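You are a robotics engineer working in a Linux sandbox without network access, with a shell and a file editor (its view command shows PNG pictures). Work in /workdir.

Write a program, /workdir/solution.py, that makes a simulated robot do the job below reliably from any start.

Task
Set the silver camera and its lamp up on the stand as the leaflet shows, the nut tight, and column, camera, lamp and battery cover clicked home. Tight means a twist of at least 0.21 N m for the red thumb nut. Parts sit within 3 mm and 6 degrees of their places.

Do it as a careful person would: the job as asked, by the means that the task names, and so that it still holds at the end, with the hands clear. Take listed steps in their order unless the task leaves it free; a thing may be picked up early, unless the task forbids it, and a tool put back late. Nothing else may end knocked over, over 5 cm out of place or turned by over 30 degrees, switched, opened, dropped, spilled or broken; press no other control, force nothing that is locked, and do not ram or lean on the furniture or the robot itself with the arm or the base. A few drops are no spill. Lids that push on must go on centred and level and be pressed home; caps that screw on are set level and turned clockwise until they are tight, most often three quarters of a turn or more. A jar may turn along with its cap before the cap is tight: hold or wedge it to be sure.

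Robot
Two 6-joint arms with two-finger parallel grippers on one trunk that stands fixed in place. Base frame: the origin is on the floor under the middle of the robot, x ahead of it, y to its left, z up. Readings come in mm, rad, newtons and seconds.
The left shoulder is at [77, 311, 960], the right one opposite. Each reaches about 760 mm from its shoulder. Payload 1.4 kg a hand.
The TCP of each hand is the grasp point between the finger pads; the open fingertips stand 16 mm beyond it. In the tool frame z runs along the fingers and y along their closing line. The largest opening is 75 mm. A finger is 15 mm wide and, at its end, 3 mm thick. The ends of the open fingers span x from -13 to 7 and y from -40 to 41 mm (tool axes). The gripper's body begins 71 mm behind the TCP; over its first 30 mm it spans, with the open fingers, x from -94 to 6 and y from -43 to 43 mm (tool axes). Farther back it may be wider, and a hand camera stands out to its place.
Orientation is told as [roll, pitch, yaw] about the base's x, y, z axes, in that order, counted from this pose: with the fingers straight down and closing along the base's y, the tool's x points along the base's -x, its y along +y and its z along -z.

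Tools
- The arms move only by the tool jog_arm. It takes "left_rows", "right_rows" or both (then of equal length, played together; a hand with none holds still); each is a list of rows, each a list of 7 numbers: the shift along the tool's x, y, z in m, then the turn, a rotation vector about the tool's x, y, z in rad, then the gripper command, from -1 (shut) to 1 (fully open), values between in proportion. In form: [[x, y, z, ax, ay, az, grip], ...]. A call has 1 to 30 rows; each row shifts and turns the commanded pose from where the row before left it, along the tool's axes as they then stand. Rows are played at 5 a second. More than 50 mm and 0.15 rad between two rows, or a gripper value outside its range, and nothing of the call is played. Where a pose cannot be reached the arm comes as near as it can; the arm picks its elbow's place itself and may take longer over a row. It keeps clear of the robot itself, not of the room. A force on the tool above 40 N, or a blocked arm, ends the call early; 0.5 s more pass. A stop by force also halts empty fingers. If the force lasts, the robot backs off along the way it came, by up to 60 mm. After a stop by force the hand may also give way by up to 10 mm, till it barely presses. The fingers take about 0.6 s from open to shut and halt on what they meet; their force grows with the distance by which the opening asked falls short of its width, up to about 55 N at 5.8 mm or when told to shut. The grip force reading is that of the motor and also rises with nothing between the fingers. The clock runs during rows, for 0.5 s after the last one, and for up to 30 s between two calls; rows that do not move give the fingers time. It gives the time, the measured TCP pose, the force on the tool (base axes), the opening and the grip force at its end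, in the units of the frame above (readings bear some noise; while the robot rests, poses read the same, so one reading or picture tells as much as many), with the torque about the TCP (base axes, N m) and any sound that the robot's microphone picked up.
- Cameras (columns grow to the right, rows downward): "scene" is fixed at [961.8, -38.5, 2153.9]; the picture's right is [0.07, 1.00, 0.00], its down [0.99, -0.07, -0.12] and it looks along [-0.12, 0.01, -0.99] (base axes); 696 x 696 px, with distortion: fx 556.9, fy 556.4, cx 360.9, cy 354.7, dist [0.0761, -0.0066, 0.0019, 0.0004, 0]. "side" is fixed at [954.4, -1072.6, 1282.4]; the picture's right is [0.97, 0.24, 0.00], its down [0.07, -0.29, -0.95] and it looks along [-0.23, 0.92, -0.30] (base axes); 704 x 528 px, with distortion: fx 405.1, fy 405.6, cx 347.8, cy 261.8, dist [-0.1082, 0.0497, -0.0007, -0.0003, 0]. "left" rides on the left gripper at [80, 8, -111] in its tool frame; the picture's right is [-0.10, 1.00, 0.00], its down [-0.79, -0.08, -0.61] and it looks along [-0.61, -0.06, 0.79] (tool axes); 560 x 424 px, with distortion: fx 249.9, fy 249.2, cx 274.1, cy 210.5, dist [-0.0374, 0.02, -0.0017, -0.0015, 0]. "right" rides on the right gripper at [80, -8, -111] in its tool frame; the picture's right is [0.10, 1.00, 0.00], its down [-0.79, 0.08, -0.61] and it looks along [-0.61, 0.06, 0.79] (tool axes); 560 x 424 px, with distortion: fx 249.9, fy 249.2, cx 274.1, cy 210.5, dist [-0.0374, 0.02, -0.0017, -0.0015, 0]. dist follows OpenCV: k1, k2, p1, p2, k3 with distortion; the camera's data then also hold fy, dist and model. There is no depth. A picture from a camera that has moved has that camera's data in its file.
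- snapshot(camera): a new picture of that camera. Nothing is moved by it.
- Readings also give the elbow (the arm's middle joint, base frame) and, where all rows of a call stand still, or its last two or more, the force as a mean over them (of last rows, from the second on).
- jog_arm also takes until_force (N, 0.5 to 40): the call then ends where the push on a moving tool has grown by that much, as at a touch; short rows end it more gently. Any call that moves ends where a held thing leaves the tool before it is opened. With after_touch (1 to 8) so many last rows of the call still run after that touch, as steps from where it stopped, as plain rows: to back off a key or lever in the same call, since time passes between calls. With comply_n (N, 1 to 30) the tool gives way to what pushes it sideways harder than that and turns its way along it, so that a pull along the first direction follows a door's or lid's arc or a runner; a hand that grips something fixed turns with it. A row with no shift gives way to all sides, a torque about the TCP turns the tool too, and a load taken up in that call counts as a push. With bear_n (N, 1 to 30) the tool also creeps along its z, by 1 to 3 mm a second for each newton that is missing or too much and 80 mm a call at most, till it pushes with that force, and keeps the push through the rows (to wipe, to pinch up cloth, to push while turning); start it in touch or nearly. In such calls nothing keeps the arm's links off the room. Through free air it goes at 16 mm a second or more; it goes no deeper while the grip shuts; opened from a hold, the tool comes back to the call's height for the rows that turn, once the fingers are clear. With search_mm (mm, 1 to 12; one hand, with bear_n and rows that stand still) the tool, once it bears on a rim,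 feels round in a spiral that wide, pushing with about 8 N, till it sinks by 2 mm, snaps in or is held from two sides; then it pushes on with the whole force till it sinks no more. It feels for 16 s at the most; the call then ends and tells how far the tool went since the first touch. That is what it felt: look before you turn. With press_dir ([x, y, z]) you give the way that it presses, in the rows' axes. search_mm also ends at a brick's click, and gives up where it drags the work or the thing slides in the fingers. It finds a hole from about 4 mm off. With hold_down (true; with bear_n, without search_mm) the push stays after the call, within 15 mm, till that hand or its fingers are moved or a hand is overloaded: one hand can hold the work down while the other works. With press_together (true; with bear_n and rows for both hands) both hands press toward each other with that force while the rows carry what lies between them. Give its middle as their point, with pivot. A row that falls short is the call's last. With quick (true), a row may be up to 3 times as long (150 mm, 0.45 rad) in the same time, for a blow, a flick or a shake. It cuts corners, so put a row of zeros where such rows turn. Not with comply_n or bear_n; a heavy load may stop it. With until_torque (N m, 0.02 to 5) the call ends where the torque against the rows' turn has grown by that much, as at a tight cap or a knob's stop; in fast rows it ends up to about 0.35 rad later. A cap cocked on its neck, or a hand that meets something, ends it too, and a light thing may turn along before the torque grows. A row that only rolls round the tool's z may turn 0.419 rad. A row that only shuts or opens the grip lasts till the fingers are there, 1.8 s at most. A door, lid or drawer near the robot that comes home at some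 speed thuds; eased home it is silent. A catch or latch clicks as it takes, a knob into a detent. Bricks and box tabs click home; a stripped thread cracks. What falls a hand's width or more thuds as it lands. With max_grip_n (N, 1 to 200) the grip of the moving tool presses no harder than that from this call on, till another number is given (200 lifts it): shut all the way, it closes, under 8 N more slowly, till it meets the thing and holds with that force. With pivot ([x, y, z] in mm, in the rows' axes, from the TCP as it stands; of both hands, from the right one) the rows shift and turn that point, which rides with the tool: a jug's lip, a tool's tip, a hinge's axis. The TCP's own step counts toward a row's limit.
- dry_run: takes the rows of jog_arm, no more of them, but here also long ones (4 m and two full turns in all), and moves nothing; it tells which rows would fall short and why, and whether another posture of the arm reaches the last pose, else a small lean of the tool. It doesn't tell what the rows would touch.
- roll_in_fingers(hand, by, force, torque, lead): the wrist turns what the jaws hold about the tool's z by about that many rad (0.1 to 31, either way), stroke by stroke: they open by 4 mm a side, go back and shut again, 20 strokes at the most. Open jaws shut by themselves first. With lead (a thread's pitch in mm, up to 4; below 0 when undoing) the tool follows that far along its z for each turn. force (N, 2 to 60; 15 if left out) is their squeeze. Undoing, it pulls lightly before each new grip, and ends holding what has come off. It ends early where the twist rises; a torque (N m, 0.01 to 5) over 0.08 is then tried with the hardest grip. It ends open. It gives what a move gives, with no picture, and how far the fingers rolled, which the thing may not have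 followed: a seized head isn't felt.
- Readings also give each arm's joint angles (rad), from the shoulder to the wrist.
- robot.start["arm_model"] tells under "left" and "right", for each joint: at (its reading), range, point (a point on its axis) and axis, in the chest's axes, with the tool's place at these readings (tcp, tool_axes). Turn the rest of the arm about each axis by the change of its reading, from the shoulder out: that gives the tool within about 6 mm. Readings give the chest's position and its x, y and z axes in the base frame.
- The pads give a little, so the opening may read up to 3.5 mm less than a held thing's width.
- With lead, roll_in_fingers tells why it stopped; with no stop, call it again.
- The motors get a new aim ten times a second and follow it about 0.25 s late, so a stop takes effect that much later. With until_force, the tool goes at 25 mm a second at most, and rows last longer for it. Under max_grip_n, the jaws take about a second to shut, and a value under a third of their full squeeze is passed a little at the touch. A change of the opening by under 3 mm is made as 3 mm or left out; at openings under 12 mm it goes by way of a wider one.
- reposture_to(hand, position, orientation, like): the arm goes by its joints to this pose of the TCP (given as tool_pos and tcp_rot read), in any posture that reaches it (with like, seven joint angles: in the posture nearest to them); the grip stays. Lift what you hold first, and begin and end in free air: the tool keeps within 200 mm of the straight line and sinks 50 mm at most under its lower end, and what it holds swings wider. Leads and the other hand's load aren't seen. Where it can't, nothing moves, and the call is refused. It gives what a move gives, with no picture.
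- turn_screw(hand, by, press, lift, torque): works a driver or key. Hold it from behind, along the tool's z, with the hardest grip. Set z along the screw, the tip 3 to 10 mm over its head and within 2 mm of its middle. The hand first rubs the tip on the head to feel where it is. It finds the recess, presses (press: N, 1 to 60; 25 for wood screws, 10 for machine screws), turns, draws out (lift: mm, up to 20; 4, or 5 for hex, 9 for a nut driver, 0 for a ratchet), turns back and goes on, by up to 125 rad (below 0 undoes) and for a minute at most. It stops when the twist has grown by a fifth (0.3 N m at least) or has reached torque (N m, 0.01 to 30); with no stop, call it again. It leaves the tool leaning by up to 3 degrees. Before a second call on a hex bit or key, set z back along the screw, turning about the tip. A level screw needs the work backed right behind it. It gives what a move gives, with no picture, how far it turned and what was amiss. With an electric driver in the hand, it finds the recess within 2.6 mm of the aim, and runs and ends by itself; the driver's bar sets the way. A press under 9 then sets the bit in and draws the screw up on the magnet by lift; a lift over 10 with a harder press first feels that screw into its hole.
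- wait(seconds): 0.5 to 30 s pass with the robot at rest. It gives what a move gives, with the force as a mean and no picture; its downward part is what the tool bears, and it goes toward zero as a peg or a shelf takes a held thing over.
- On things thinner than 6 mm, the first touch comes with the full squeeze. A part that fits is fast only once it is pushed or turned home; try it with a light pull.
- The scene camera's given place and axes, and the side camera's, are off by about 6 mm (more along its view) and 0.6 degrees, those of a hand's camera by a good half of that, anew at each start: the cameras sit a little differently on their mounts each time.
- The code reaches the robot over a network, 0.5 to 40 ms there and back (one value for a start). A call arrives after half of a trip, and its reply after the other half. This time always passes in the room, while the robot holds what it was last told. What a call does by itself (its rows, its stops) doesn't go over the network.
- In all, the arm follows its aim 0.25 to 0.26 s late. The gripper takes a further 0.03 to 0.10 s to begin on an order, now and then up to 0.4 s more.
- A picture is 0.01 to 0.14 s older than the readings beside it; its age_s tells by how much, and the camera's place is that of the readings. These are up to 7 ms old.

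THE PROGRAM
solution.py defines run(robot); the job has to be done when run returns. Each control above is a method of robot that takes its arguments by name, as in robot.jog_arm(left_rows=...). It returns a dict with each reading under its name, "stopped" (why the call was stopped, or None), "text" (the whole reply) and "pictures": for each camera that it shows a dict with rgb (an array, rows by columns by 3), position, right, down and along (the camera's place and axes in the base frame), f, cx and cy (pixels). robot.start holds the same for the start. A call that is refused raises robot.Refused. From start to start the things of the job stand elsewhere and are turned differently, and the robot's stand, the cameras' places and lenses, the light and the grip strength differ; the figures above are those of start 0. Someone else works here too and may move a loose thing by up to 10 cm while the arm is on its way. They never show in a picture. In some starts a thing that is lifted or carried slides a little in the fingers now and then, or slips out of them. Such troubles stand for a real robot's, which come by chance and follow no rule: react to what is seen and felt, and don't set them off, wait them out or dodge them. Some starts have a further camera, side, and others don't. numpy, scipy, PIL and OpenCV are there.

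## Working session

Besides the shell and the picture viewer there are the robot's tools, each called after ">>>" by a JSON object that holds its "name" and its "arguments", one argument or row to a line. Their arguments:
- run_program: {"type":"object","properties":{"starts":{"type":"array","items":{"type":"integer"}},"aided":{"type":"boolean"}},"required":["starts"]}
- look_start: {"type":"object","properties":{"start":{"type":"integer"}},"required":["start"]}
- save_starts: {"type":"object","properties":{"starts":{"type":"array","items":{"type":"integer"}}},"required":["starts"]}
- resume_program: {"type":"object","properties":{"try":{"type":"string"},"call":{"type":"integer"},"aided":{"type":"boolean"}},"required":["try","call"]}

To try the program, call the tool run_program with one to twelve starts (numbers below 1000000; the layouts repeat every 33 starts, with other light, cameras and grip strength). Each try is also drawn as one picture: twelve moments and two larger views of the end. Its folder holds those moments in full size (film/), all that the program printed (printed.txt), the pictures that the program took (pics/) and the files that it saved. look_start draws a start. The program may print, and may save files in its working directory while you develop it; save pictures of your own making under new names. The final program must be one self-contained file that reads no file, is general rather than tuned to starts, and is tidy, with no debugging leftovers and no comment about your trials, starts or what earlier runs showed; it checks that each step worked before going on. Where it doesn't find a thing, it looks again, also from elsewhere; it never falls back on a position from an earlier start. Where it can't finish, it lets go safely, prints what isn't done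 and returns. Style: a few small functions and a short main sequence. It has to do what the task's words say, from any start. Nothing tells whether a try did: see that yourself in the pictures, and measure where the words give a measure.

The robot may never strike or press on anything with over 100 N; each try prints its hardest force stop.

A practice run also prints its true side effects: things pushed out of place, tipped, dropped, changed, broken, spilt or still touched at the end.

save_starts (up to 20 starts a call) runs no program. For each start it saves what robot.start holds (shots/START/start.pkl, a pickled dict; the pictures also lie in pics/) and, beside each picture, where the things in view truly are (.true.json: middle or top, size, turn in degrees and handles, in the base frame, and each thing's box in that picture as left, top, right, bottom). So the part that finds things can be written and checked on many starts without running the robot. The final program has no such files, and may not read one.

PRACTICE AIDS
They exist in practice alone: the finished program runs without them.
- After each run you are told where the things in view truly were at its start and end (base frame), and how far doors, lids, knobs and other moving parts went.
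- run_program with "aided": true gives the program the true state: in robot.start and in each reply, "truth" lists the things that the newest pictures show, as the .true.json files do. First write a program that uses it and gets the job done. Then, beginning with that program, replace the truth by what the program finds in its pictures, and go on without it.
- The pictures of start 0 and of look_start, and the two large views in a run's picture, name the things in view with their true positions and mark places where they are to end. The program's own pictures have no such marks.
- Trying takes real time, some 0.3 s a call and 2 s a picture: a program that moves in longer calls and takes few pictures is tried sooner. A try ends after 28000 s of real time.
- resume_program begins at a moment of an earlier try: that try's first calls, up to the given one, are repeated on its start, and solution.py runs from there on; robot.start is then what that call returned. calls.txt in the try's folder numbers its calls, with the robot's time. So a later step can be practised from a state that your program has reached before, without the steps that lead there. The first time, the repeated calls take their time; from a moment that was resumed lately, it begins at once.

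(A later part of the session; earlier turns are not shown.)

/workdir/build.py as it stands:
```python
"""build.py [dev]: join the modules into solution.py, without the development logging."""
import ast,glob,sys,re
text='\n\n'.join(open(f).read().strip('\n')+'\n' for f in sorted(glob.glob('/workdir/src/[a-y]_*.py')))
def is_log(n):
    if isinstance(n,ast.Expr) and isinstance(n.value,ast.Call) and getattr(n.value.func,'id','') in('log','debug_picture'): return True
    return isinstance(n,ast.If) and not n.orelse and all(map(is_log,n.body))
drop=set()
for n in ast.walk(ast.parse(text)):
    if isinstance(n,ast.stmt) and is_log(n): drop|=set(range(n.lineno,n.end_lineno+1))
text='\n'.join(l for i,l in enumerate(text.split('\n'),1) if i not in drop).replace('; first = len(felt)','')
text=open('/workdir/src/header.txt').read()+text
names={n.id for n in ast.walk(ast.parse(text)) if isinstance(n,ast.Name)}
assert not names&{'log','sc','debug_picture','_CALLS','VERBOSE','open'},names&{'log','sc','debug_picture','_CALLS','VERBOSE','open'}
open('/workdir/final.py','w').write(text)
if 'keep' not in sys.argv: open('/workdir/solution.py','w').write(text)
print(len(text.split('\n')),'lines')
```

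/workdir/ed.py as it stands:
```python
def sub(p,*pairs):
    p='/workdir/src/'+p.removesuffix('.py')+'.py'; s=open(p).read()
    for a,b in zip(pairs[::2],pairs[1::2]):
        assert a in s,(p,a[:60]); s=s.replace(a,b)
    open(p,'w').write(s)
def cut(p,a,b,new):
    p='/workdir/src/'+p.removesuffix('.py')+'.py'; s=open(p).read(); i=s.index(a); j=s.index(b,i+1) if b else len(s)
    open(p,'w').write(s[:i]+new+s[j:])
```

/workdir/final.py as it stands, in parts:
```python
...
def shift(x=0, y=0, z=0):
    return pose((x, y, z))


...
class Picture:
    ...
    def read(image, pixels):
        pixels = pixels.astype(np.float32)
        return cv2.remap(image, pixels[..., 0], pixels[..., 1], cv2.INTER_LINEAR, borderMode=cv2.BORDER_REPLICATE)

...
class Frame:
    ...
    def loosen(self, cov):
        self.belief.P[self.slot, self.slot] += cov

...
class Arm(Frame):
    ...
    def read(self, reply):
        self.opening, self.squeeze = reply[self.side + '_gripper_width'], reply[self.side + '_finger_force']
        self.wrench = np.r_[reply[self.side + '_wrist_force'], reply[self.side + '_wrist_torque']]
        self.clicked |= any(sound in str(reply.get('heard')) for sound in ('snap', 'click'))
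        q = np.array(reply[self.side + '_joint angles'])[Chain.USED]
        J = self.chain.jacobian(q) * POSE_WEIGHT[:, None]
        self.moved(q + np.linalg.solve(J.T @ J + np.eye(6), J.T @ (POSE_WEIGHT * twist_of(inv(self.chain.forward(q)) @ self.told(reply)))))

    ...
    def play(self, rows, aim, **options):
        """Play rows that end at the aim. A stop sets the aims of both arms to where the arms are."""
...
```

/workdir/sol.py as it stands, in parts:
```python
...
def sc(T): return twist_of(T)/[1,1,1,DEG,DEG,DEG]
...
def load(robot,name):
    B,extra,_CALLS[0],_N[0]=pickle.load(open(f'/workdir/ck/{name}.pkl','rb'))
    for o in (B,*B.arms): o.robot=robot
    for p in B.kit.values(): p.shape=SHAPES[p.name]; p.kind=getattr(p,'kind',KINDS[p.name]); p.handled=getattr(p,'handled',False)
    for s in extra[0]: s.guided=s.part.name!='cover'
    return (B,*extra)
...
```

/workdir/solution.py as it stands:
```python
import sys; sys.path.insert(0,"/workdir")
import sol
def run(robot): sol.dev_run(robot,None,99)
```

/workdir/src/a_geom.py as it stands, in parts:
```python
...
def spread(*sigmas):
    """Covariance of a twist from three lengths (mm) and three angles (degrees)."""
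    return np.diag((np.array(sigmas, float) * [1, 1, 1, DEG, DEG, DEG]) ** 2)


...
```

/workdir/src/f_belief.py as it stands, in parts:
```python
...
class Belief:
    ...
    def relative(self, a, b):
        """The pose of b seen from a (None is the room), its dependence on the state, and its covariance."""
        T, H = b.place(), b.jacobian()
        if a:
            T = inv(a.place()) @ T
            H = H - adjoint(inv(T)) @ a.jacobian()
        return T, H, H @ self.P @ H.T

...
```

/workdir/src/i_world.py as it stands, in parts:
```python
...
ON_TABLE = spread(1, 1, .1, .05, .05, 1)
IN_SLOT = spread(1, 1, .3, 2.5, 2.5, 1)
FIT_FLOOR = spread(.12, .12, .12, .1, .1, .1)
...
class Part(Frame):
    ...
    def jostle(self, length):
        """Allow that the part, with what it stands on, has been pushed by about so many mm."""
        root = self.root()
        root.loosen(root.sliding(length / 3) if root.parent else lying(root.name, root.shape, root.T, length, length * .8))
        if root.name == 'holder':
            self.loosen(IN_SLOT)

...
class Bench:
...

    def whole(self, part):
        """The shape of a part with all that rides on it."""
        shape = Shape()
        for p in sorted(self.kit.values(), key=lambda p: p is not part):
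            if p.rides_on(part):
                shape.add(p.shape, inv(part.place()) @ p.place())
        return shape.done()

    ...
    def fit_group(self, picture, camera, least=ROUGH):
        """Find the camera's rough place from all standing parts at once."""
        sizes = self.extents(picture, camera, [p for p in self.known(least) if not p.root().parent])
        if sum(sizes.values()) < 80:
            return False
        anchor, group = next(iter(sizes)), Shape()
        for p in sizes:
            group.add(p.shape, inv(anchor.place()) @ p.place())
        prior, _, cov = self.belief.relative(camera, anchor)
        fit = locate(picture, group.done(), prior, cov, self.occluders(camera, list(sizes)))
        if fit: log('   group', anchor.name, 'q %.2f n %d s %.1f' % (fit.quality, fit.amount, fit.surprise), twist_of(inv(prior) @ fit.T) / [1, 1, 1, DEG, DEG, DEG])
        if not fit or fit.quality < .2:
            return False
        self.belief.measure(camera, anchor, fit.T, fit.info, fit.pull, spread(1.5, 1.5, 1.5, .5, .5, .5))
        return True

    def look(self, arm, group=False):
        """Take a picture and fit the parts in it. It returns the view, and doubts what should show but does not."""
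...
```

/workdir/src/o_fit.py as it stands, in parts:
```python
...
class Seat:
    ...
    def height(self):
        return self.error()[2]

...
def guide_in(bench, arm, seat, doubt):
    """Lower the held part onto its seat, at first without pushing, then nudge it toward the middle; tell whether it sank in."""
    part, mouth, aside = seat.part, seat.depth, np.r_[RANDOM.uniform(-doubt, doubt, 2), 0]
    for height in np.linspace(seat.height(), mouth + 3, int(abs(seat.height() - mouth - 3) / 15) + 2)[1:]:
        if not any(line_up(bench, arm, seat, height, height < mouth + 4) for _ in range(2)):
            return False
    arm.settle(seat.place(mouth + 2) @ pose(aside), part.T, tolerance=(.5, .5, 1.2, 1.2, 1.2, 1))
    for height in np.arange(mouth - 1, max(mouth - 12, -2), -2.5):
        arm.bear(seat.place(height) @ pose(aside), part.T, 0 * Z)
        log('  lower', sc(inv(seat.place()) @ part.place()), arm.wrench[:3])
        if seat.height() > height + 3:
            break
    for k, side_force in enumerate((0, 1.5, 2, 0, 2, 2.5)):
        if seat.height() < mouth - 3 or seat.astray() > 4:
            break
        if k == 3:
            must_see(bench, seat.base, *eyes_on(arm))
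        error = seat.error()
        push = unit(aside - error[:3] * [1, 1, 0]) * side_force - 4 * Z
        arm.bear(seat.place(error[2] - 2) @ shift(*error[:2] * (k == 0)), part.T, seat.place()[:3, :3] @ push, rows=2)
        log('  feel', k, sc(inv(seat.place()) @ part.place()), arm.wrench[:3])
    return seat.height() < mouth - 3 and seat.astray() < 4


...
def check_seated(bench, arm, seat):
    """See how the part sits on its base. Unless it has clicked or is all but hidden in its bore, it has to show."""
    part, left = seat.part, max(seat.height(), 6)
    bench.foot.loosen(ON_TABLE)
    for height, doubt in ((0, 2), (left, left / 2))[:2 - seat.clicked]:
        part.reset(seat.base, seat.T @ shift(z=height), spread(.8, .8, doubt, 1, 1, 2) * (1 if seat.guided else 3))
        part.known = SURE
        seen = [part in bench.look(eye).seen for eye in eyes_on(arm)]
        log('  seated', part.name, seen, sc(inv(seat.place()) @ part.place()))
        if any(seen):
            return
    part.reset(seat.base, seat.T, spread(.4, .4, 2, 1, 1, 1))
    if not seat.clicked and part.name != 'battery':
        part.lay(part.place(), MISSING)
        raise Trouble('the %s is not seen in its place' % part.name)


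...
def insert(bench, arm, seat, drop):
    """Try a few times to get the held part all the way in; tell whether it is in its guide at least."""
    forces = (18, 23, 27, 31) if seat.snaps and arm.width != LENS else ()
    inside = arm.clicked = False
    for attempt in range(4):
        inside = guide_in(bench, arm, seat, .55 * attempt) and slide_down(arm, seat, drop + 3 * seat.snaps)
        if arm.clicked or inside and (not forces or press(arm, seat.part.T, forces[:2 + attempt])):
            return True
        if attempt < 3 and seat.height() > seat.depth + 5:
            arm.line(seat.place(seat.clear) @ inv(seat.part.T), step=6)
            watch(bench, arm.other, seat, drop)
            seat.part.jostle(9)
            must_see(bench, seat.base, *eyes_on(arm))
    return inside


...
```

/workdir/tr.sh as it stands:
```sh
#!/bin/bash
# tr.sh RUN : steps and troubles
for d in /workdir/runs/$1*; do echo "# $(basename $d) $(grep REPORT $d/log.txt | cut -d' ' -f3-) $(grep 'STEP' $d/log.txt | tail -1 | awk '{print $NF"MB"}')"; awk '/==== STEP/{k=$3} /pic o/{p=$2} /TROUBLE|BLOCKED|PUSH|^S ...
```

```bash
cd /workdir && N=14 ./tr.sh 067 | grep -v "STOP None" | cut -c1-130; grep "judge camera" runs/067_start119/log.txt; awk '/STEP 10/{p=1} p' runs/067_start124/log.txt | grep "ROUTE\|TROUBLE\|gripped\|SLID\|lined\|lower\|feel\|slide\|press\|heard\|watch\|seated" | sed 's/^ *//; s/-0\.0/0/g' | cut -c1-125 | awk 'NR<22 || /ROUTE|TROUBLE|SLID|heard|gripped|seated|press/' | head -60
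```

```text
# 067_start119 off [-11. -22.] calls 43 pics 9 1065MB
  s10 o172 END call 1082 05:41:42
# 067_start123 off [-7. -9.] calls 54 pics 10 661MB
  s10 o143 END call 944 05:39:49
# 067_start124 off [ 6. -0.] calls 41 pics 9 624MB
  s10 o124 PUSH camera [('-7.0', [-0.0, 32.0, 0.0]), ('-7.0', [0.0, -32.0, 0.0]), ('-6.9', [0.0, -49.
  s10 o126 camera cannot be brought to its place as it lay call 858
  s10 o161 camera does not go in call 1027
  s10 o173 camera has slid in the fingers call 1082
  s10 o181 END call 1120 05:42:13
# 067_start125 off [4. 6.] calls 41 pics 8 597MB
  s10 o149 END call 1001 05:39:26
# 067_start126 off [10. -1.] calls 42 pics 9 645MB
  s10 o150 END call 1051 05:44:33
# 067_start127 off [11.  2.] camera(5,0) calls 37 pics 8 604MB
  s4 o061 lamp is not seen where it was call 487
  s10 o144 END call 931 05:39:21
   judge camera 4 best 0 451/0.73 342/0.68 207/0.50 [604.4 112.0 788.7]
   judge camera 4 best 0 317/0.61 34/0.29 12/0.27 [639.8 64.0 788.9]
ROUTE camera 0.00
ROUTE camera 0.00
TROUBLE the camera cannot be brought to its place as it lay call 858
ROUTE camera 3.29 left 57.7 [0.0 -4.0 28.8] [0.3 -1.0 0.0] right 57.7 [30.0 2.0 28.8] [0.3 1.0 0.0] left 31.0 [-18.0 0.0 44.0
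gripped camera 57.8 54.8 [2.6 0.4 -0.5]
SLID camera 4 0.41 -> 0.54 [1.7 -0.4 0.8 -1.8 -0.2 3.4]
gripped camera 57.8 55.0 [-0.3 -1.1 0.1]
gripped camera 29.6 56.8 [-1.1 1.5 0.3]
watch 117 seen 0.92 across 0.99 [-227.3 -51.3 11.7]
lined 33 [0.9 -0.6 32.6 -0.1 -0.5 -0.2] [0.8 0.9 0.8]
lined 21.75964565277918 [1.0 -0.5 21.4 -0.2 -0.1 0.3] [0.9 1.0 0.8]
lined 10.9 [-0.9 0.2 10.4 -0.4 0.9 -0.4] [0.6 0.5 0.4]
lower [0.3 -0.9 8.8 0.0 0.1 -0.1] [6.5 -0.7 1.0]
lower [0.5 -0.8 8.9 -0.2 -0.8 0.3] [2.7 0.4 4.7]
feel 0 [1.4 -1.0 9.1 -0.2 -1.0 0.1] [-6.8 0.9 1.1]
feel 1 [1.3 -1.0 8.7 -0.3 -0.6 0.0] [-5.8 -0.1 2.8]
feel 2 [0.8 -0.9 8.9 -0.3 -0.5 0.1] [-1.4 0.0 6.3]
feel 3 [1.4 -0.6 8.8 0.1 -0.5 -0.1] [6.5 -1.0 5.7]
feel 4 [0 0.2 8.6 -0.1 -0.4 0.1] [-6.2 0.1 1.2]
feel 5 [0.9 0.8 9.1 0.1 -0.4 0] [3.6 0.1 7.8]
lined 10.9 [0.3 -0.5 12.0 0.0 0.2 -0.6] [0.3 0.4 0.3]
TROUBLE the camera does not go in call 1027
ROUTE camera 0.58 left 31.0 [-18.0 0.0 44.0] [0.6 0.0 -0.8]
gripped camera 29.6 57.8 [0.6 0.3 0.9]
SLID camera 4 0.27 -> 0.43 [-5.2 -3.5 -4.9 -2.1 6.1 0.7]
SLID camera 10 0.33 -> 0.64 [4.7 -0.1 -2.1 1.3 0.8 -3.1]
SLID camera 10 0.33 -> 0.52 [-8.4 1.5 2.3 -0.4 0.6 4.1]
TROUBLE the camera has slid in the fingers call 1082
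ROUTE camera 0.00 left 31.0 [-15.5 0.1 43.5] [0.6 0 -0.8]
[1110] jog_arm ['heard: snap']
press 18 [0.0 -0.1 1.6] [0.0 -2.2 0.5 -0.5 -0.2 0.2]
seated camera [True, True] [0.1 0.1 1.2 0.7 -0.4 -1.6]
```

```bash
cd /workdir; awk '/STEP 10/{p=1} p' runs/067_start124/log.txt | grep "fit camera\|fit bracket\|pic \|lined\|TROUBLE\|SLID" | sed 's/^ *//; s/-0\.0/0/g; s/ True//' | cut -c1-80 | awk '/o137/{p=1} p' | head -34; rm -f v/a.png
```

```text
pic o137 call 906
fit camera q 0.49 n 687 s 2.9 [0 0.0 0.8 0.7 0 0]
fit bracket q 0.40 n 16 s 0.3 [0.119 0.048 081 005 007 011]
pic o138 call 911
fit camera q 0.45 n 154 s 1.5 [-0.3 -0.8 0 0.1 -0.1 0.1]
fit bracket False q 0.13 n 104 s 0.5 [016 068 098 0.005 014 0.017]
pic o139 call 915
fit camera q 0.44 n 152 s 1.1 [0.246 0.147 0.194 0.136 0.123 011]
fit bracket False q 0.06 n 83 s 0.2 [000 024 031 0.001 000 0.003]
pic o140 call 917
fit camera q 0.65 n 180 s 2.6 [-4.3 0.5 0.9 0.4 0.8 1.3]
fit bracket False q 0.06 n 61 s 0.1 [001 022 027 0.000 001 0.004]
pic o141 call 924
fit camera q 0.62 n 178 s 1.6 [1.5 -0.1 0.9 -0.2 -2.9 0.1]
fit bracket q 0.30 n 68 s 0.1 [0.021 0.012 0.010 010 0.000 0.012]
pic o142 call 929
fit camera q 0.47 n 298 s 2.6 [2.3 0.8 0.1 -0.1 0.5 -0.3]
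fit bracket q 0.69 n 178 s 2.0 [-0.2 -0.1 0.2 0.0 -0.3 0.1]
pic o143 call 932
fit camera q 0.59 n 177 s 1.5 [-0.5 0.0 0.1 0.0 -0.1 -0.1]
fit bracket q 0.29 n 71 s 0.6 [0.127 030 0.061 0.001 0.052 0.018]
pic o144 call 933
lined 33 [0.9 -0.6 32.6 -0.1 -0.5 -0.2] [0.8 0.9 0.8]
lined 21.75964565277918 [1.0 -0.5 21.4 -0.2 -0.1 0.3] [0.9 1.0 0.8]
fit camera q 0.62 n 337 s 2.5 [0.1 -1.1 -1.7 -0.2 1.8 -0.4]
fit bracket q 0.56 n 144 s 0.9 [081 049 0.194 018 072 0.032]
pic o145 call 945
fit camera q 0.58 n 177 s 0.6 [-0.205 0.008 0.025 079 0.124 000]
fit bracket q 0.43 n 20 s 0.7 [0.140 018 0.080 0.009 0.057 006]
pic o146 call 946
lined 10.9 [-0.9 0.2 10.4 -0.4 0.9 -0.4] [0.6 0.5 0.4]
fit camera q 0.61 n 336 s 1.0 [-0.2 -0.3 -0.7 -0.1 0.1 -0.2]
fit bracket q 0.50 n 139 s 1.1 [053 025 0.081 005 -0.153 0.035]
pic o147 call 954
```

```bash
cd /workdir && cat m.py; rm -f v/a.png; python m.py 067_start124 147 148 155 156 172 173
```

```text
import sys,cv2,numpy as np,glob
# m.py RUN n1 n2 ... : montage of debug pictures
d=sorted(glob.glob('/workdir/runs/'+sys.argv[1]+'*'))[-1]; ims=[]
for a in sys.argv[2:]:
    n,*c=a.split(':'); im=cv2.imread(d+'/o%03d.jpg'%int(n))
    if c: x,y,w=map(int,c[0].split(',')); im=im[max(y-w*3//8,0):max(y-w*3//8,0)+w*3//4,max(x-w//2,0):max(x-w//2,0)+w]
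    im=cv2.resize(im,(640,484),interpolation=cv2.INTER_AREA); cv2.putText(im,n,(5,25),0,.8,(0,255,255),2); ims.append(im)
k=2 if len(ims) in(2,4) else min(3,len(ims))
while len(ims)%k: ims.append(ims[0]*0)
cv2.imwrite('/workdir/v/a.png',np.vstack([np.hstack(ims[i:i+k]) for i in range(0,len(ims),k)]))
```

View /workdir/v/a.png

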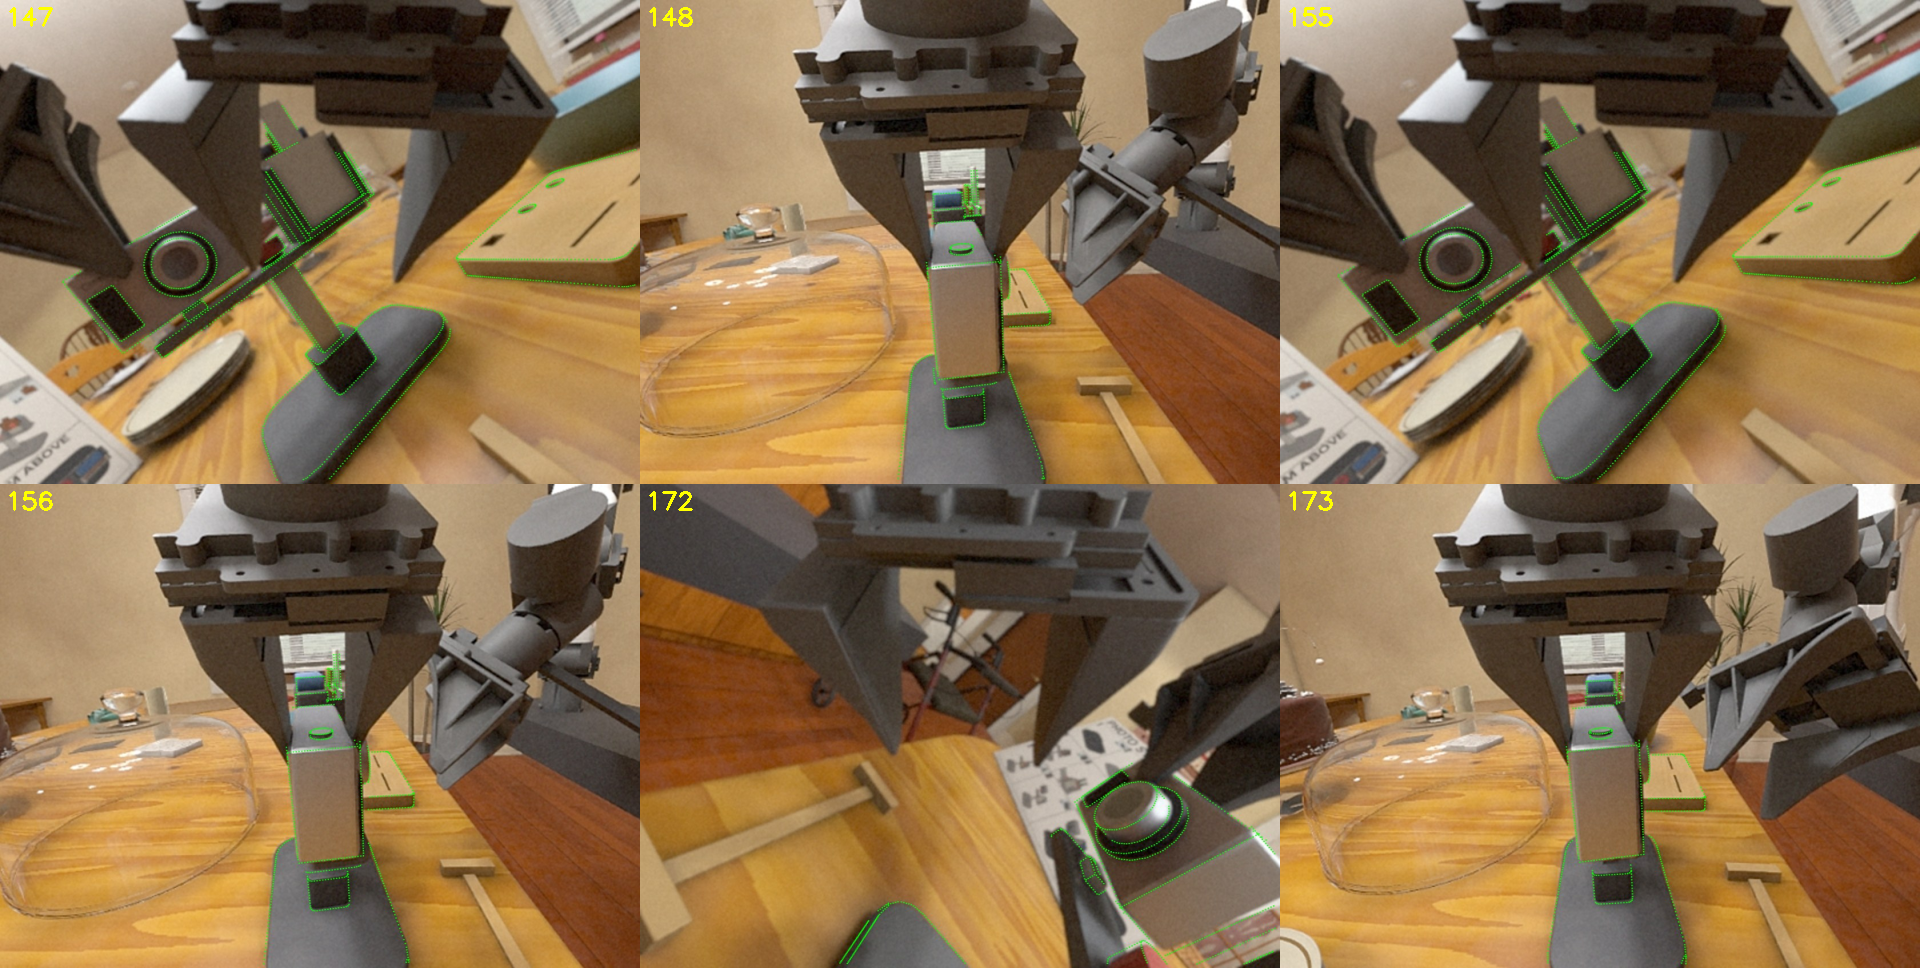

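```bash
cd /workdir && rm -f v/a.png; python m.py 067_start124 148:570,650,300 147:340,520,300 140 142:400,450,500
```

```text
(no output)
```

View /workdir/v/a.png

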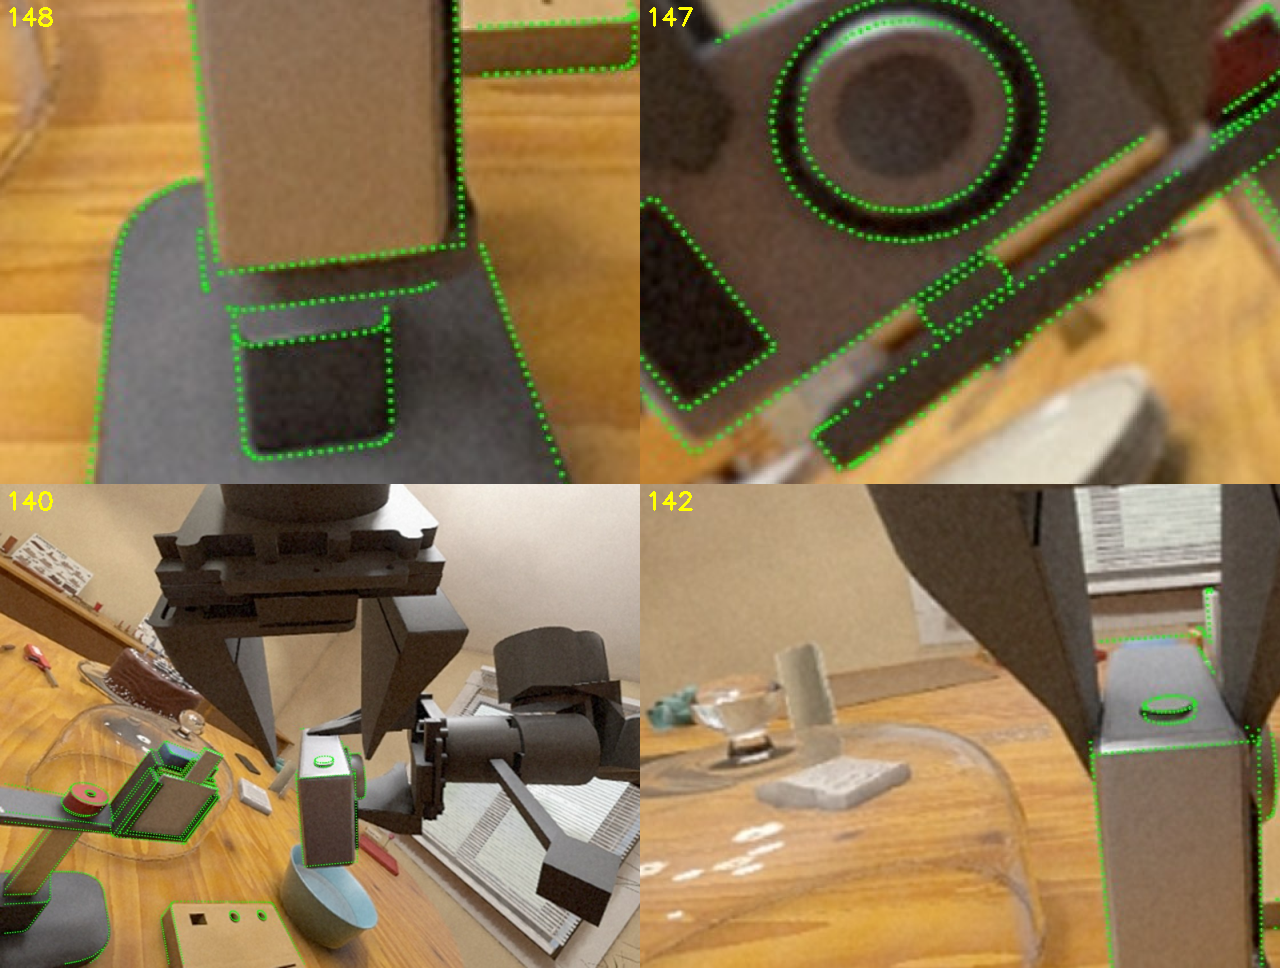

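```bash
cd /workdir && cat > t21.py <<'E'
from sol import *
import sol,re
class R: pass
for f in sys.argv[1:]:
    out=f
    for k in (3,4,5,8,10):
        B,extra,_,_=pickle.load(open(f'ck/{f}_{k}.pkl','rb')); P=B.kit
        T,_,cov=B.belief.relative(P['foot'],P['bracket']); out+=' | %d br %s sd %.2f'%(k,sc(T@shift(z=-122.5))[[0,1,3,4,5]].round(1),np.sqrt(cov[5,5])/DEG)
    print(out,'lamp',sc(P['lamp'].T@shift(-60,0,-9.1)).round(1))
E
python t21.py 067_124 067_123 067_125 067_126 067_127 067_119 | sed 's/-0\. /0 /g; s/  */ /g'; sed -n 1,75p src/f_belief.py | grep -n "def \|\"\"\"" | head -30
```

```text
067_124 | 3 br [0 -0.3 0 0. 0. ] sd 0.11 | 4 br [-0.1 -0.4 -0.1 0. 0.1] sd 0.07 | 5 br [-0.1 -0.4 0 0. 0.1] sd 0.06 | 8 br [-0.1 -0.5 0 0. 0. ] sd 0.06 | 10 br [-0.1 -0.5 0 0. 0. ] sd 0.06 lamp [ 0.1 0.4 -0.1 0.2 0 -0.3]
067_123 | 3 br [-0.4 -0.4 0 0.2 -0.1] sd 0.09 | 4 br [-0.4 -0.4 0 0.1 -0.1] sd 0.09 | 5 br [-0.4 -0.4 0 0.1 -0.1] sd 0.09 | 8 br [-0.2 -0.3 0 0.1 0.1] sd 0.08 | 10 br [-0.1 -0.3 0. 0. 0.2] sd 0.07 lamp [ 0.2 0.7 0. 0.1 0 -0.4]
067_125 | 3 br [0 -0.2 0 0.1 -2.1] sd 0.12 | 4 br [0 -0.3 0 0.1 -2. ] sd 0.07 | 5 br [ 0.1 -0.2 0. 0. -1.8] sd 0.06 | 8 br [ 0.1 -0.2 0. 0. -1.8] sd 0.06 | 10 br [ 0.2 -0.2 0.1 0 -1.7] sd 0.06 lamp [ 0.1 0.3 0.1 0. 0.1 -0.1]
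067_126 | 3 br [-0.2 -0.1 0.1 0. 0. ] sd 0.11 | 4 br [-0.6 -0.1 0 0.1 0.2] sd 0.07 | 5 br [-0.5 -0.1 0 0.1 0.2] sd 0.07 | 8 br [-0.5 -0.1 0 0.1 0.2] sd 0.06 | 10 br [-0.4 -0.1 0 0. 0.2] sd 0.06 lamp [ 0.1 0.2 -0.1 0.1 -0.1 0 ]
067_127 | 3 br [ 0.3 -0.4 0. -0.1 0 ] sd 0.12 | 4 br [ 0.2 -0.2 0.1 -0.1 -0.1] sd 0.09 | 5 br [ 0.3 -0.1 0.1 -0.1 0. ] sd 0.08 | 8 br [ 0.2 -0.1 0.1 -0.1 0.2] sd 0.07 | 10 br [ 0.2 -0.1 0.1 -0.1 0.3] sd 0.07 lamp [ 0. 0.9 0.1 0.1 0 -0.7]
067_119 | 3 br [0 0.3 0.2 0 0 ] sd 0.11 | 4 br [-0.2 0. 0. 0.1 0.3] sd 0.09 | 5 br [-0.1 0.1 0.1 0.1 0.4] sd 0.08 | 8 br [0 0.1 0. 0. 0.5] sd 0.08 | 10 br [0 0. 0. 0. 0.6] sd 0.07 lamp [ 0.1 0.7 0 0.1 -0.1 -0.5]
4:    """The joint uncertainty of all frames; each frame owns a slot of the state and takes its corrections."""
7:    def __init__(self):
10:    def allot(self, frame, cov):
16:    def relative(self, a, b):
17:        """The pose of b seen from a (None is the room), its dependence on the state, and its covariance."""
24:    def measure(self, a, b, T, info, pull=np.zeros(6), floor=np.zeros((6, 6))):
25:        """Take in that b, seen from a, is at T, as surely as info says but never surer than floor."""
40:    """A pose that rides on a parent frame, or stands in the room."""
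42:    def __init__(self, belief, parent, T, cov):
46:    def place(self):
49:    def jacobian(self):
54:    def correct(self, step):
57:    def loosen(self, cov):
60:    def reset(self, parent, T, cov):
65:    def attach(self, parent):
66:        """Ride on another frame from now on, staying in place."""
72:    def rides_on(self, frame):
```

```bash
cd /workdir && python - <<'E'
from ed import *
sub('i_world',"""    def whole(self, part):""","""    def touched(self):
        \"\"\"Allow that the stand has shifted a little on the table, and that the bracket has turned in its play.\"\"\"
        self.foot.loosen(ON_TABLE)
        if self.kit['bracket'].parent is self.foot:
            self.kit['bracket'].loosen(IN_PLAY)

    def whole(self, part):""","IN_SLOT =","IN_PLAY = spread(.1, .1, 0, 0, 0, 1.2)\nIN_SLOT =")
sub('o_fit',"""    bench.foot.loosen(ON_TABLE)
    for height, doubt""","""    bench.touched()
    for height, doubt""","""        bench.foot.loosen(ON_TABLE)
        must_see""","""        bench.touched()
        must_see""","""        if k == 3:
""","""        if k == 3:
            bench.touched()
""","""            return True
        if attempt < 3 and seat.height() > seat.depth + 5:""","""            return True
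        bench.touched()
        if attempt < 3 and seat.height() > seat.depth + 5 or attempt == 1 and not inside:""",
"seat.part.jostle(9)","seat.part.jostle(9 if stalled else 2)")
sub('o_fit',"""        if attempt < 3 and seat.height() > seat.depth + 5 or attempt == 1 and not inside:""","""        stalled = seat.height() > seat.depth + 5
        if attempt < 3 and stalled or attempt == 1 and not inside:""")
E
grep -n "def spread" -A4 src/a_geom.py; sed -i "s/p.handled=getattr(p,'handled',False)/p.misses=getattr(p,'misses',np.empty((0,3)))/" sol.py
```

```text
86:def spread(*sigmas):
87-    """Covariance of a twist from three lengths (mm) and three angles (degrees)."""
88-    return np.diag((np.array(sigmas, float) * [1, 1, 1, DEG, DEG, DEG]) ** 2)
89-
90-
```

```bash
cd /workdir && python build.py && wc -l solution.py && python -c "import ast;ast.parse(open('solution.py').read())" && sed -n 1,60p solution.py
```

```text
2479 lines
2478 solution.py
"""Set up the photo stand as its leaflet shows.

Every part is found by fitting a model of its edges to the pictures, and one Kalman filter keeps the poses of parts,
hands and cameras together. Each part is picked up (changing hands where the reach asks for it), lined up over its
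seat while the other hand's camera watches, pushed home and looked at again. The main sequence is run(), at the end.
"""
import collections
import contextlib
import functools
import itertools
import operator

import cv2
import numpy as np
from scipy.spatial import ConvexHull
from scipy.spatial.distance import cdist
from scipy.spatial.transform import Rotation

DEG = np.pi / 180
X, Y, Z = np.eye(3)
first_item = operator.itemgetter(0)


# ---------------------------------------------------------------- poses (4 x 4, mm)

def pose(p=(0, 0, 0), R=None):
    T = np.eye(4)
    T[:3, 3] = p
    if R is not None:
        T[:3, :3] = R
    return T


def shift(x=0, y=0, z=0):
    return pose((x, y, z))


def rotation(vector):
    return cv2.Rodrigues(np.asarray(vector, float))[0]


def rotvec(R):
    return Rotation.from_matrix(R[:3, :3]).as_rotvec()


def turn(axis, degrees):
    return pose(R=rotation(np.asarray(axis) * degrees * DEG))


def inv(T):
    return pose(-T[:3, :3].T @ T[:3, 3], T[:3, :3].T)


def apply(T, points):
    return np.asarray(points) @ T[:3, :3].T + T[:3, 3]


def expand(twist):
    return pose(twist[:3], rotation(twist[3:]))
```

>>> {"name": "run_program", "arguments": {
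  "starts": [128,129,130,131,132,133]
}}

```text
start 128: the program ran to its end; ended at 1610 s after 1018 calls; force stops 0; side effects: none; picture: runs/068_start128/film.png
truly, at the start (base frame, mm): photo stand foot middle [542.0, -29.0, 782.0], turned -91.0 degrees; camera bracket middle [441.0, -40.0, 782.0], turned -90.0 degrees; green battery middle [386.0, -214.0, 785.0], turned 74.0 degrees; green battery middle [616.0, -226.0, 785.0], turned 78.0 degrees; amber filter middle [464.0, -245.0, 807.0], turned -95.0 degrees; white diffuser middle [459.0, -335.0, 816.0], turned -95.0 degrees; square column middle [546.0, -238.0, 831.0], turned -95.0 degrees; red thumb nut middle [441.0, 95.0, 768.0], turned -90.0 degrees; silver camera middle [634.0, 150.0, 790.0], turned -90.0 degrees; black photo lamp middle [413.0, 164.0, 784.0], turned 21.0 degrees; blue battery cover middle [521.0, 142.0, 766.0], turned 89.0 degrees; camera parts holder middle [496.0, -293.0, 771.0], turned -95.0 degrees; photo stand leaflet middle [655.0, 428.0, 893.0], turned -48.0 degrees; blue washing bowl middle [590.0, -530.0, 801.0], turned 0.0 degrees
truly, at the end (base frame, mm): photo stand foot middle [542.0, -30.0, 782.0], turned -91.0 degrees; camera bracket middle [541.0, -30.0, 891.0], turned -91.0 degrees; green battery middle [541.0, -74.0, 944.0], turned 100.0 degrees; green battery middle [541.0, -104.0, 944.0], turned 47.0 degrees; amber filter middle [521.0, -89.0, 938.0], turned -91.0 degrees; white diffuser middle [513.0, -89.0, 946.0], turned -91.0 degrees; square column middle [542.0, -30.0, 837.0], turned -91.0 degrees; red thumb nut middle [542.0, -30.0, 900.0], turned 156.0 degrees; silver camera middle [535.0, 38.0, 921.0], turned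 -91.0 degrees; black photo lamp middle [532.0, -89.0, 926.0], turned -91.0 degrees; blue battery cover middle [541.0, -90.0, 968.0], turned 89.0 degrees; camera parts holder middle [496.0, -293.0, 771.0], turned -95.0 degrees; photo stand leaflet middle [655.0, 428.0, 893.0], turned -48.0 degrees
The camera and its lamp are set up.

start 129: the program ran to its end; ended at 1691 s after 1052 calls; force stops 0; side effects: none; picture: runs/068_start129/film.png
truly, at the start (base frame, mm): photo stand foot middle [522.0, 14.0, 782.0], turned -93.0 degrees; camera bracket middle [379.0, 3.0, 782.0], turned -82.0 degrees; green battery middle [547.0, -333.0, 785.0], turned 70.0 degrees; green battery middle [536.0, -123.0, 785.0], turned 102.0 degrees; amber filter middle [380.0, -177.0, 807.0], turned -88.0 degrees; white diffuser middle [387.0, -267.0, 816.0], turned -88.0 degrees; square column middle [461.0, -159.0, 831.0], turned -88.0 degrees; red thumb nut middle [392.0, 157.0, 768.0], turned 45.0 degrees; silver camera middle [568.0, 188.0, 790.0], turned -86.0 degrees; black photo lamp middle [425.0, 237.0, 795.0], turned -87.0 degrees; blue battery cover middle [337.0, 175.0, 766.0], turned -94.0 degrees; camera parts holder middle [418.0, -221.0, 771.0], turned -88.0 degrees; bracket rest middle [379.0, 3.0, 767.0], turned -82.0 degrees; photo stand leaflet middle [605.0, 478.0, 893.0], turned -48.0 degrees; blue washing bowl middle [540.0, -480.0, 801.0], turned 0.0 degrees
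truly, at the end (base frame, mm): photo stand foot middle [522.0, 14.0, 782.0], turned -93.0 degrees; camera bracket middle [522.0, 14.0, 891.0], turned -91.0 degrees; green battery middle [521.0, -31.0, 944.0], turned -158.0 degrees; green battery middle [521.0, -61.0, 944.0], turned 75.0 degrees; amber filter middle [501.0, -46.0, 938.0], turned -91.0 degrees; white diffuser middle [493.0, -45.0, 946.0], turned -91.0 degrees; square column middle [522.0, 14.0, 837.0], turned -93.0 degrees; red thumb nut middle [522.0, 14.0, 900.0], turned -36.0 degrees; silver camera middle [516.0, 82.0, 921.0], turned -91.0 degrees; black photo lamp middle [512.0, -46.0, 926.0], turned -91.0 degrees; blue battery cover middle [521.0, -46.0, 968.0], turned -91.0 degrees; camera parts holder middle [418.0, -221.0, 771.0], turned -88.0 degrees; blue washing bowl middle [540.0, -480.0, 801.0], turned 0.0 degrees; photo stand leaflet middle [605.0, 478.0, 893.0], turned -48.0 degrees; bracket rest middle [378.0, 3.0, 767.0], turned -81.0 degrees
Trouble: the right arm was stopped.
Trouble: the bracket has left the fingers.
Trouble: the fingers do not get round the cover.
The camera and its lamp are set up.

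start 130: the program ran to its end; ended at 1498 s after 945 calls; force stops 0; side effects: none; picture: runs/068_start130/film.png
truly, at the start (base frame, mm): photo stand foot middle [522.0, -12.0, 782.0], turned -102.0 degrees; camera bracket middle [382.0, 40.0, 782.0], turned -104.0 degrees; green battery middle [350.0, -327.0, 785.0], turned 10.0 degrees; green battery middle [565.0, -343.0, 785.0], turned 158.0 degrees; amber filter middle [405.0, -180.0, 807.0], turned -90.0 degrees; white diffuser middle [408.0, -270.0, 816.0], turned -90.0 degrees; square column middle [486.0, -165.0, 831.0], turned -90.0 degrees; red thumb nut middle [492.0, 147.0, 768.0], turned -28.0 degrees; silver camera middle [584.0, 171.0, 790.0], turned -85.0 degrees; black photo lamp middle [459.0, 234.0, 795.0], turned -75.0 degrees; blue battery cover middle [386.0, 198.0, 766.0], turned 71.0 degrees; camera parts holder middle [441.0, -225.0, 771.0], turned -90.0 degrees; bracket rest middle [382.0, 40.0, 767.0], turned -104.0 degrees; photo stand leaflet middle [605.0, 478.0, 893.0], turned -48.0 degrees; blue washing bowl middle [540.0, -480.0, 801.0], turned 0.0 degrees
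truly, at the end (base frame, mm): photo stand foot middle [521.0, -13.0, 782.0], turned -102.0 degrees; camera bracket middle [521.0, -13.0, 891.0], turned -102.0 degrees; green battery middle [513.0, -57.0, 944.0], turned 23.0 degrees; amber filter middle [490.0, -67.0, 938.0], turned -102.0 degrees; white diffuser middle [482.0, -66.0, 946.0], turned -102.0 degrees; square column middle [521.0, -13.0, 837.0], turned -102.0 degrees; red thumb nut middle [521.0, -13.0, 900.0], turned -119.0 degrees; silver camera middle [528.0, 55.0, 921.0], turned -101.0 degrees; black photo lamp middle [500.0, -70.0, 926.0], turned -102.0 degrees; blue battery cover middle [509.0, -71.0, 968.0], turned 76.0 degrees; camera parts holder middle [441.0, -225.0, 771.0], turned -90.0 degrees; blue washing bowl middle [540.0, -480.0, 801.0], turned 0.0 degrees; photo stand leaflet middle [605.0, 478.0, 893.0], turned -48.0 degrees; bracket rest middle [382.0, 40.0, 767.0], turned -104.0 degrees
The camera and its lamp are set up.

start 131: the program ran to its end; ended at 2186 s after 1289 calls; force stops 0; side effects: none; picture: runs/068_start131/film.png
truly, at the start (base frame, mm): photo stand foot middle [506.0, -58.0, 782.0], turned -91.0 degrees; camera bracket middle [391.0, -40.0, 782.0], turned -90.0 degrees; green battery middle [590.0, -81.0, 785.0], turned 62.0 degrees; green battery middle [356.0, -176.0, 785.0], turned -15.0 degrees; amber filter middle [461.0, -239.0, 807.0], turned -97.0 degrees; white diffuser middle [454.0, -328.0, 816.0], turned -97.0 degrees; square column middle [544.0, -234.0, 831.0], turned -97.0 degrees; red thumb nut middle [378.0, 121.0, 768.0], turned 156.0 degrees; silver camera middle [559.0, 120.0, 782.0], turned 74.0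 degrees; black photo lamp middle [457.0, 150.0, 784.0], turned -172.0 degrees; blue battery cover middle [368.0, 235.0, 766.0], turned -111.0 degrees; bracket rest middle [391.0, -40.0, 767.0], turned -90.0 degrees; camera parts holder middle [492.0, -288.0, 771.0], turned -97.0 degrees
truly, at the end (base frame, mm): photo stand foot middle [505.0, -58.0, 782.0], turned -91.0 degrees; camera bracket middle [505.0, -58.0, 891.0], turned -89.0 degrees; green battery middle [506.0, -103.0, 944.0], turned -84.0 degrees; amber filter middle [487.0, -119.0, 938.0], turned -89.0 degrees; white diffuser middle [478.0, -119.0, 946.0], turned -89.0 degrees; square column middle [505.0, -58.0, 837.0], turned -91.0 degrees; red thumb nut middle [505.0, -58.0, 900.0], turned 63.0 degrees; silver camera middle [497.0, 10.0, 921.0], turned -89.0 degrees; black photo lamp middle [498.0, -118.0, 926.0], turned -89.0 degrees; blue battery cover middle [507.0, -118.0, 968.0], turned -89.0 degrees; camera parts holder middle [492.0, -288.0, 771.0], turned -97.0 degrees; photo stand leaflet middle [605.0, 428.0, 893.0], turned -48.0 degrees; blue washing bowl middle [540.0, -530.0, 801.0], turned 0.0 degrees; bracket rest middle [391.0, -40.0, 767.0], turned -90.0 degrees
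Trouble: the fingers do not get round the lamp.
Trouble: the lamp is not seen where it was.
Trouble: the camera cannot be brought to its place as it lay.
The camera and its lamp are set up.

start 132: the program ran to its end; ended at 1743 s after 1068 calls; force stops 0; side effects: none; picture: runs/068_start132/film.png
truly, at the start (base frame, mm): photo stand foot middle [577.0, 52.0, 782.0], turned -91.0 degrees; camera bracket middle [431.0, 65.0, 782.0], turned -122.0 degrees; green battery middle [392.0, -198.0, 785.0], turned -26.0 degrees; green battery middle [556.0, -68.0, 785.0], turned 138.0 degrees; amber filter middle [467.0, -158.0, 807.0], turned -93.0 degrees; white diffuser middle [467.0, -248.0, 816.0], turned -93.0 degrees; square column middle [549.0, -147.0, 831.0], turned -93.0 degrees; red thumb nut middle [418.0, 255.0, 768.0], turned 34.0 degrees; silver camera middle [581.0, 198.0, 782.0], turned 173.0 degrees; black photo lamp middle [492.0, 290.0, 795.0], turned -90.0 degrees; blue battery cover middle [486.0, 208.0, 766.0], turned 82.0 degrees; blue washing bowl middle [590.0, -430.0, 801.0], turned 0.0 degrees; photo stand leaflet middle [655.0, 529.0, 893.0], turned -47.0 degrees; camera parts holder middle [502.0, -205.0, 771.0], turned -93.0 degrees
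truly, at the end (base frame, mm): photo stand foot middle [577.0, 52.0, 782.0], turned -91.0 degrees; camera bracket middle [577.0, 52.0, 891.0], turned -90.0 degrees; green battery middle [577.0, -23.0, 944.0], turned 42.0 degrees; green battery middle [577.0, 7.0, 944.0], turned 125.0 degrees; amber filter middle [557.0, -8.0, 938.0], turned -90.0 degrees; white diffuser middle [549.0, -8.0, 946.0], turned -90.0 degrees; square column middle [577.0, 52.0, 837.0], turned -92.0 degrees; red thumb nut middle [577.0, 52.0, 900.0], turned -65.0 degrees; silver camera middle [569.0, 120.0, 921.0], turned -89.0 degrees; black photo lamp middle [568.0, -8.0, 926.0], turned -90.0 degrees; blue battery cover middle [577.0, -8.0, 968.0], turned -90.0 degrees; camera parts holder middle [502.0, -205.0, 771.0], turned -92.0 degrees; blue washing bowl middle [590.0, -430.0, 801.0], turned 0.0 degrees; bracket rest middle [430.0, 48.0, 767.0], turned -99.0 degrees
Trouble: the battery is not seen where it was.
The camera and its lamp are set up.

start 133: the program ran to its end; ended at 1571 s after 973 calls; force stops 0; side effects: none; picture: runs/068_start133/film.png
truly, at the start (base frame, mm): photo stand foot middle [527.0, 48.0, 782.0], turned -92.0 degrees; camera bracket middle [385.0, 112.0, 782.0], turned -90.0 degrees; green battery middle [557.0, -115.0, 785.0], turned -173.0 degrees; green battery middle [438.0, -43.0, 785.0], turned 59.0 degrees; amber filter middle [373.0, -135.0, 807.0], turned -84.0 degrees; white diffuser middle [386.0, -224.0, 816.0], turned -84.0 degrees; square column middle [452.0, -111.0, 831.0], turned -84.0 degrees; red thumb nut middle [351.0, 323.0, 768.0], turned -83.0 degrees; silver camera middle [532.0, 220.0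, 782.0], turned 7.0 degrees; black photo lamp middle [431.0, 281.0, 795.0], turned -100.0 degrees; blue battery cover middle [348.0, 414.0, 766.0], turned -109.0 degrees; bracket rest middle [385.0, 112.0, 767.0], turned -90.0 degrees; camera parts holder middle [414.0, -176.0, 771.0], turned -84.0 degrees
truly, at the end (base frame, mm): photo stand foot middle [527.0, 48.0, 782.0], turned -92.0 degrees; camera bracket middle [527.0, 48.0, 891.0], turned -90.0 degrees; green battery middle [527.0, 3.0, 944.0], turned 159.0 degrees; green battery middle [528.0, -26.0, 944.0], turned 74.0 degrees; amber filter middle [508.0, -13.0, 938.0], turned -90.0 degrees; white diffuser middle [500.0, -13.0, 946.0], turned -90.0 degrees; square column middle [527.0, 48.0, 837.0], turned -92.0 degrees; red thumb nut middle [527.0, 48.0, 900.0], turned -79.0 degrees; silver camera middle [520.0, 116.0, 921.0], turned -90.0 degrees; black photo lamp middle [519.0, -12.0, 926.0], turned -90.0 degrees; blue battery cover middle [528.0, -12.0, 968.0], turned -90.0 degrees; camera parts holder middle [414.0, -176.0, 771.0], turned -84.0 degrees; blue washing bowl middle [540.0, -430.0, 801.0], turned 0.0 degrees; bracket rest middle [385.0, 112.0, 767.0], turned -90.0 degrees; photo stand leaflet middle [605.0, 528.0, 893.0], turned -48.0 degrees
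The camera and its lamp are set up.
```

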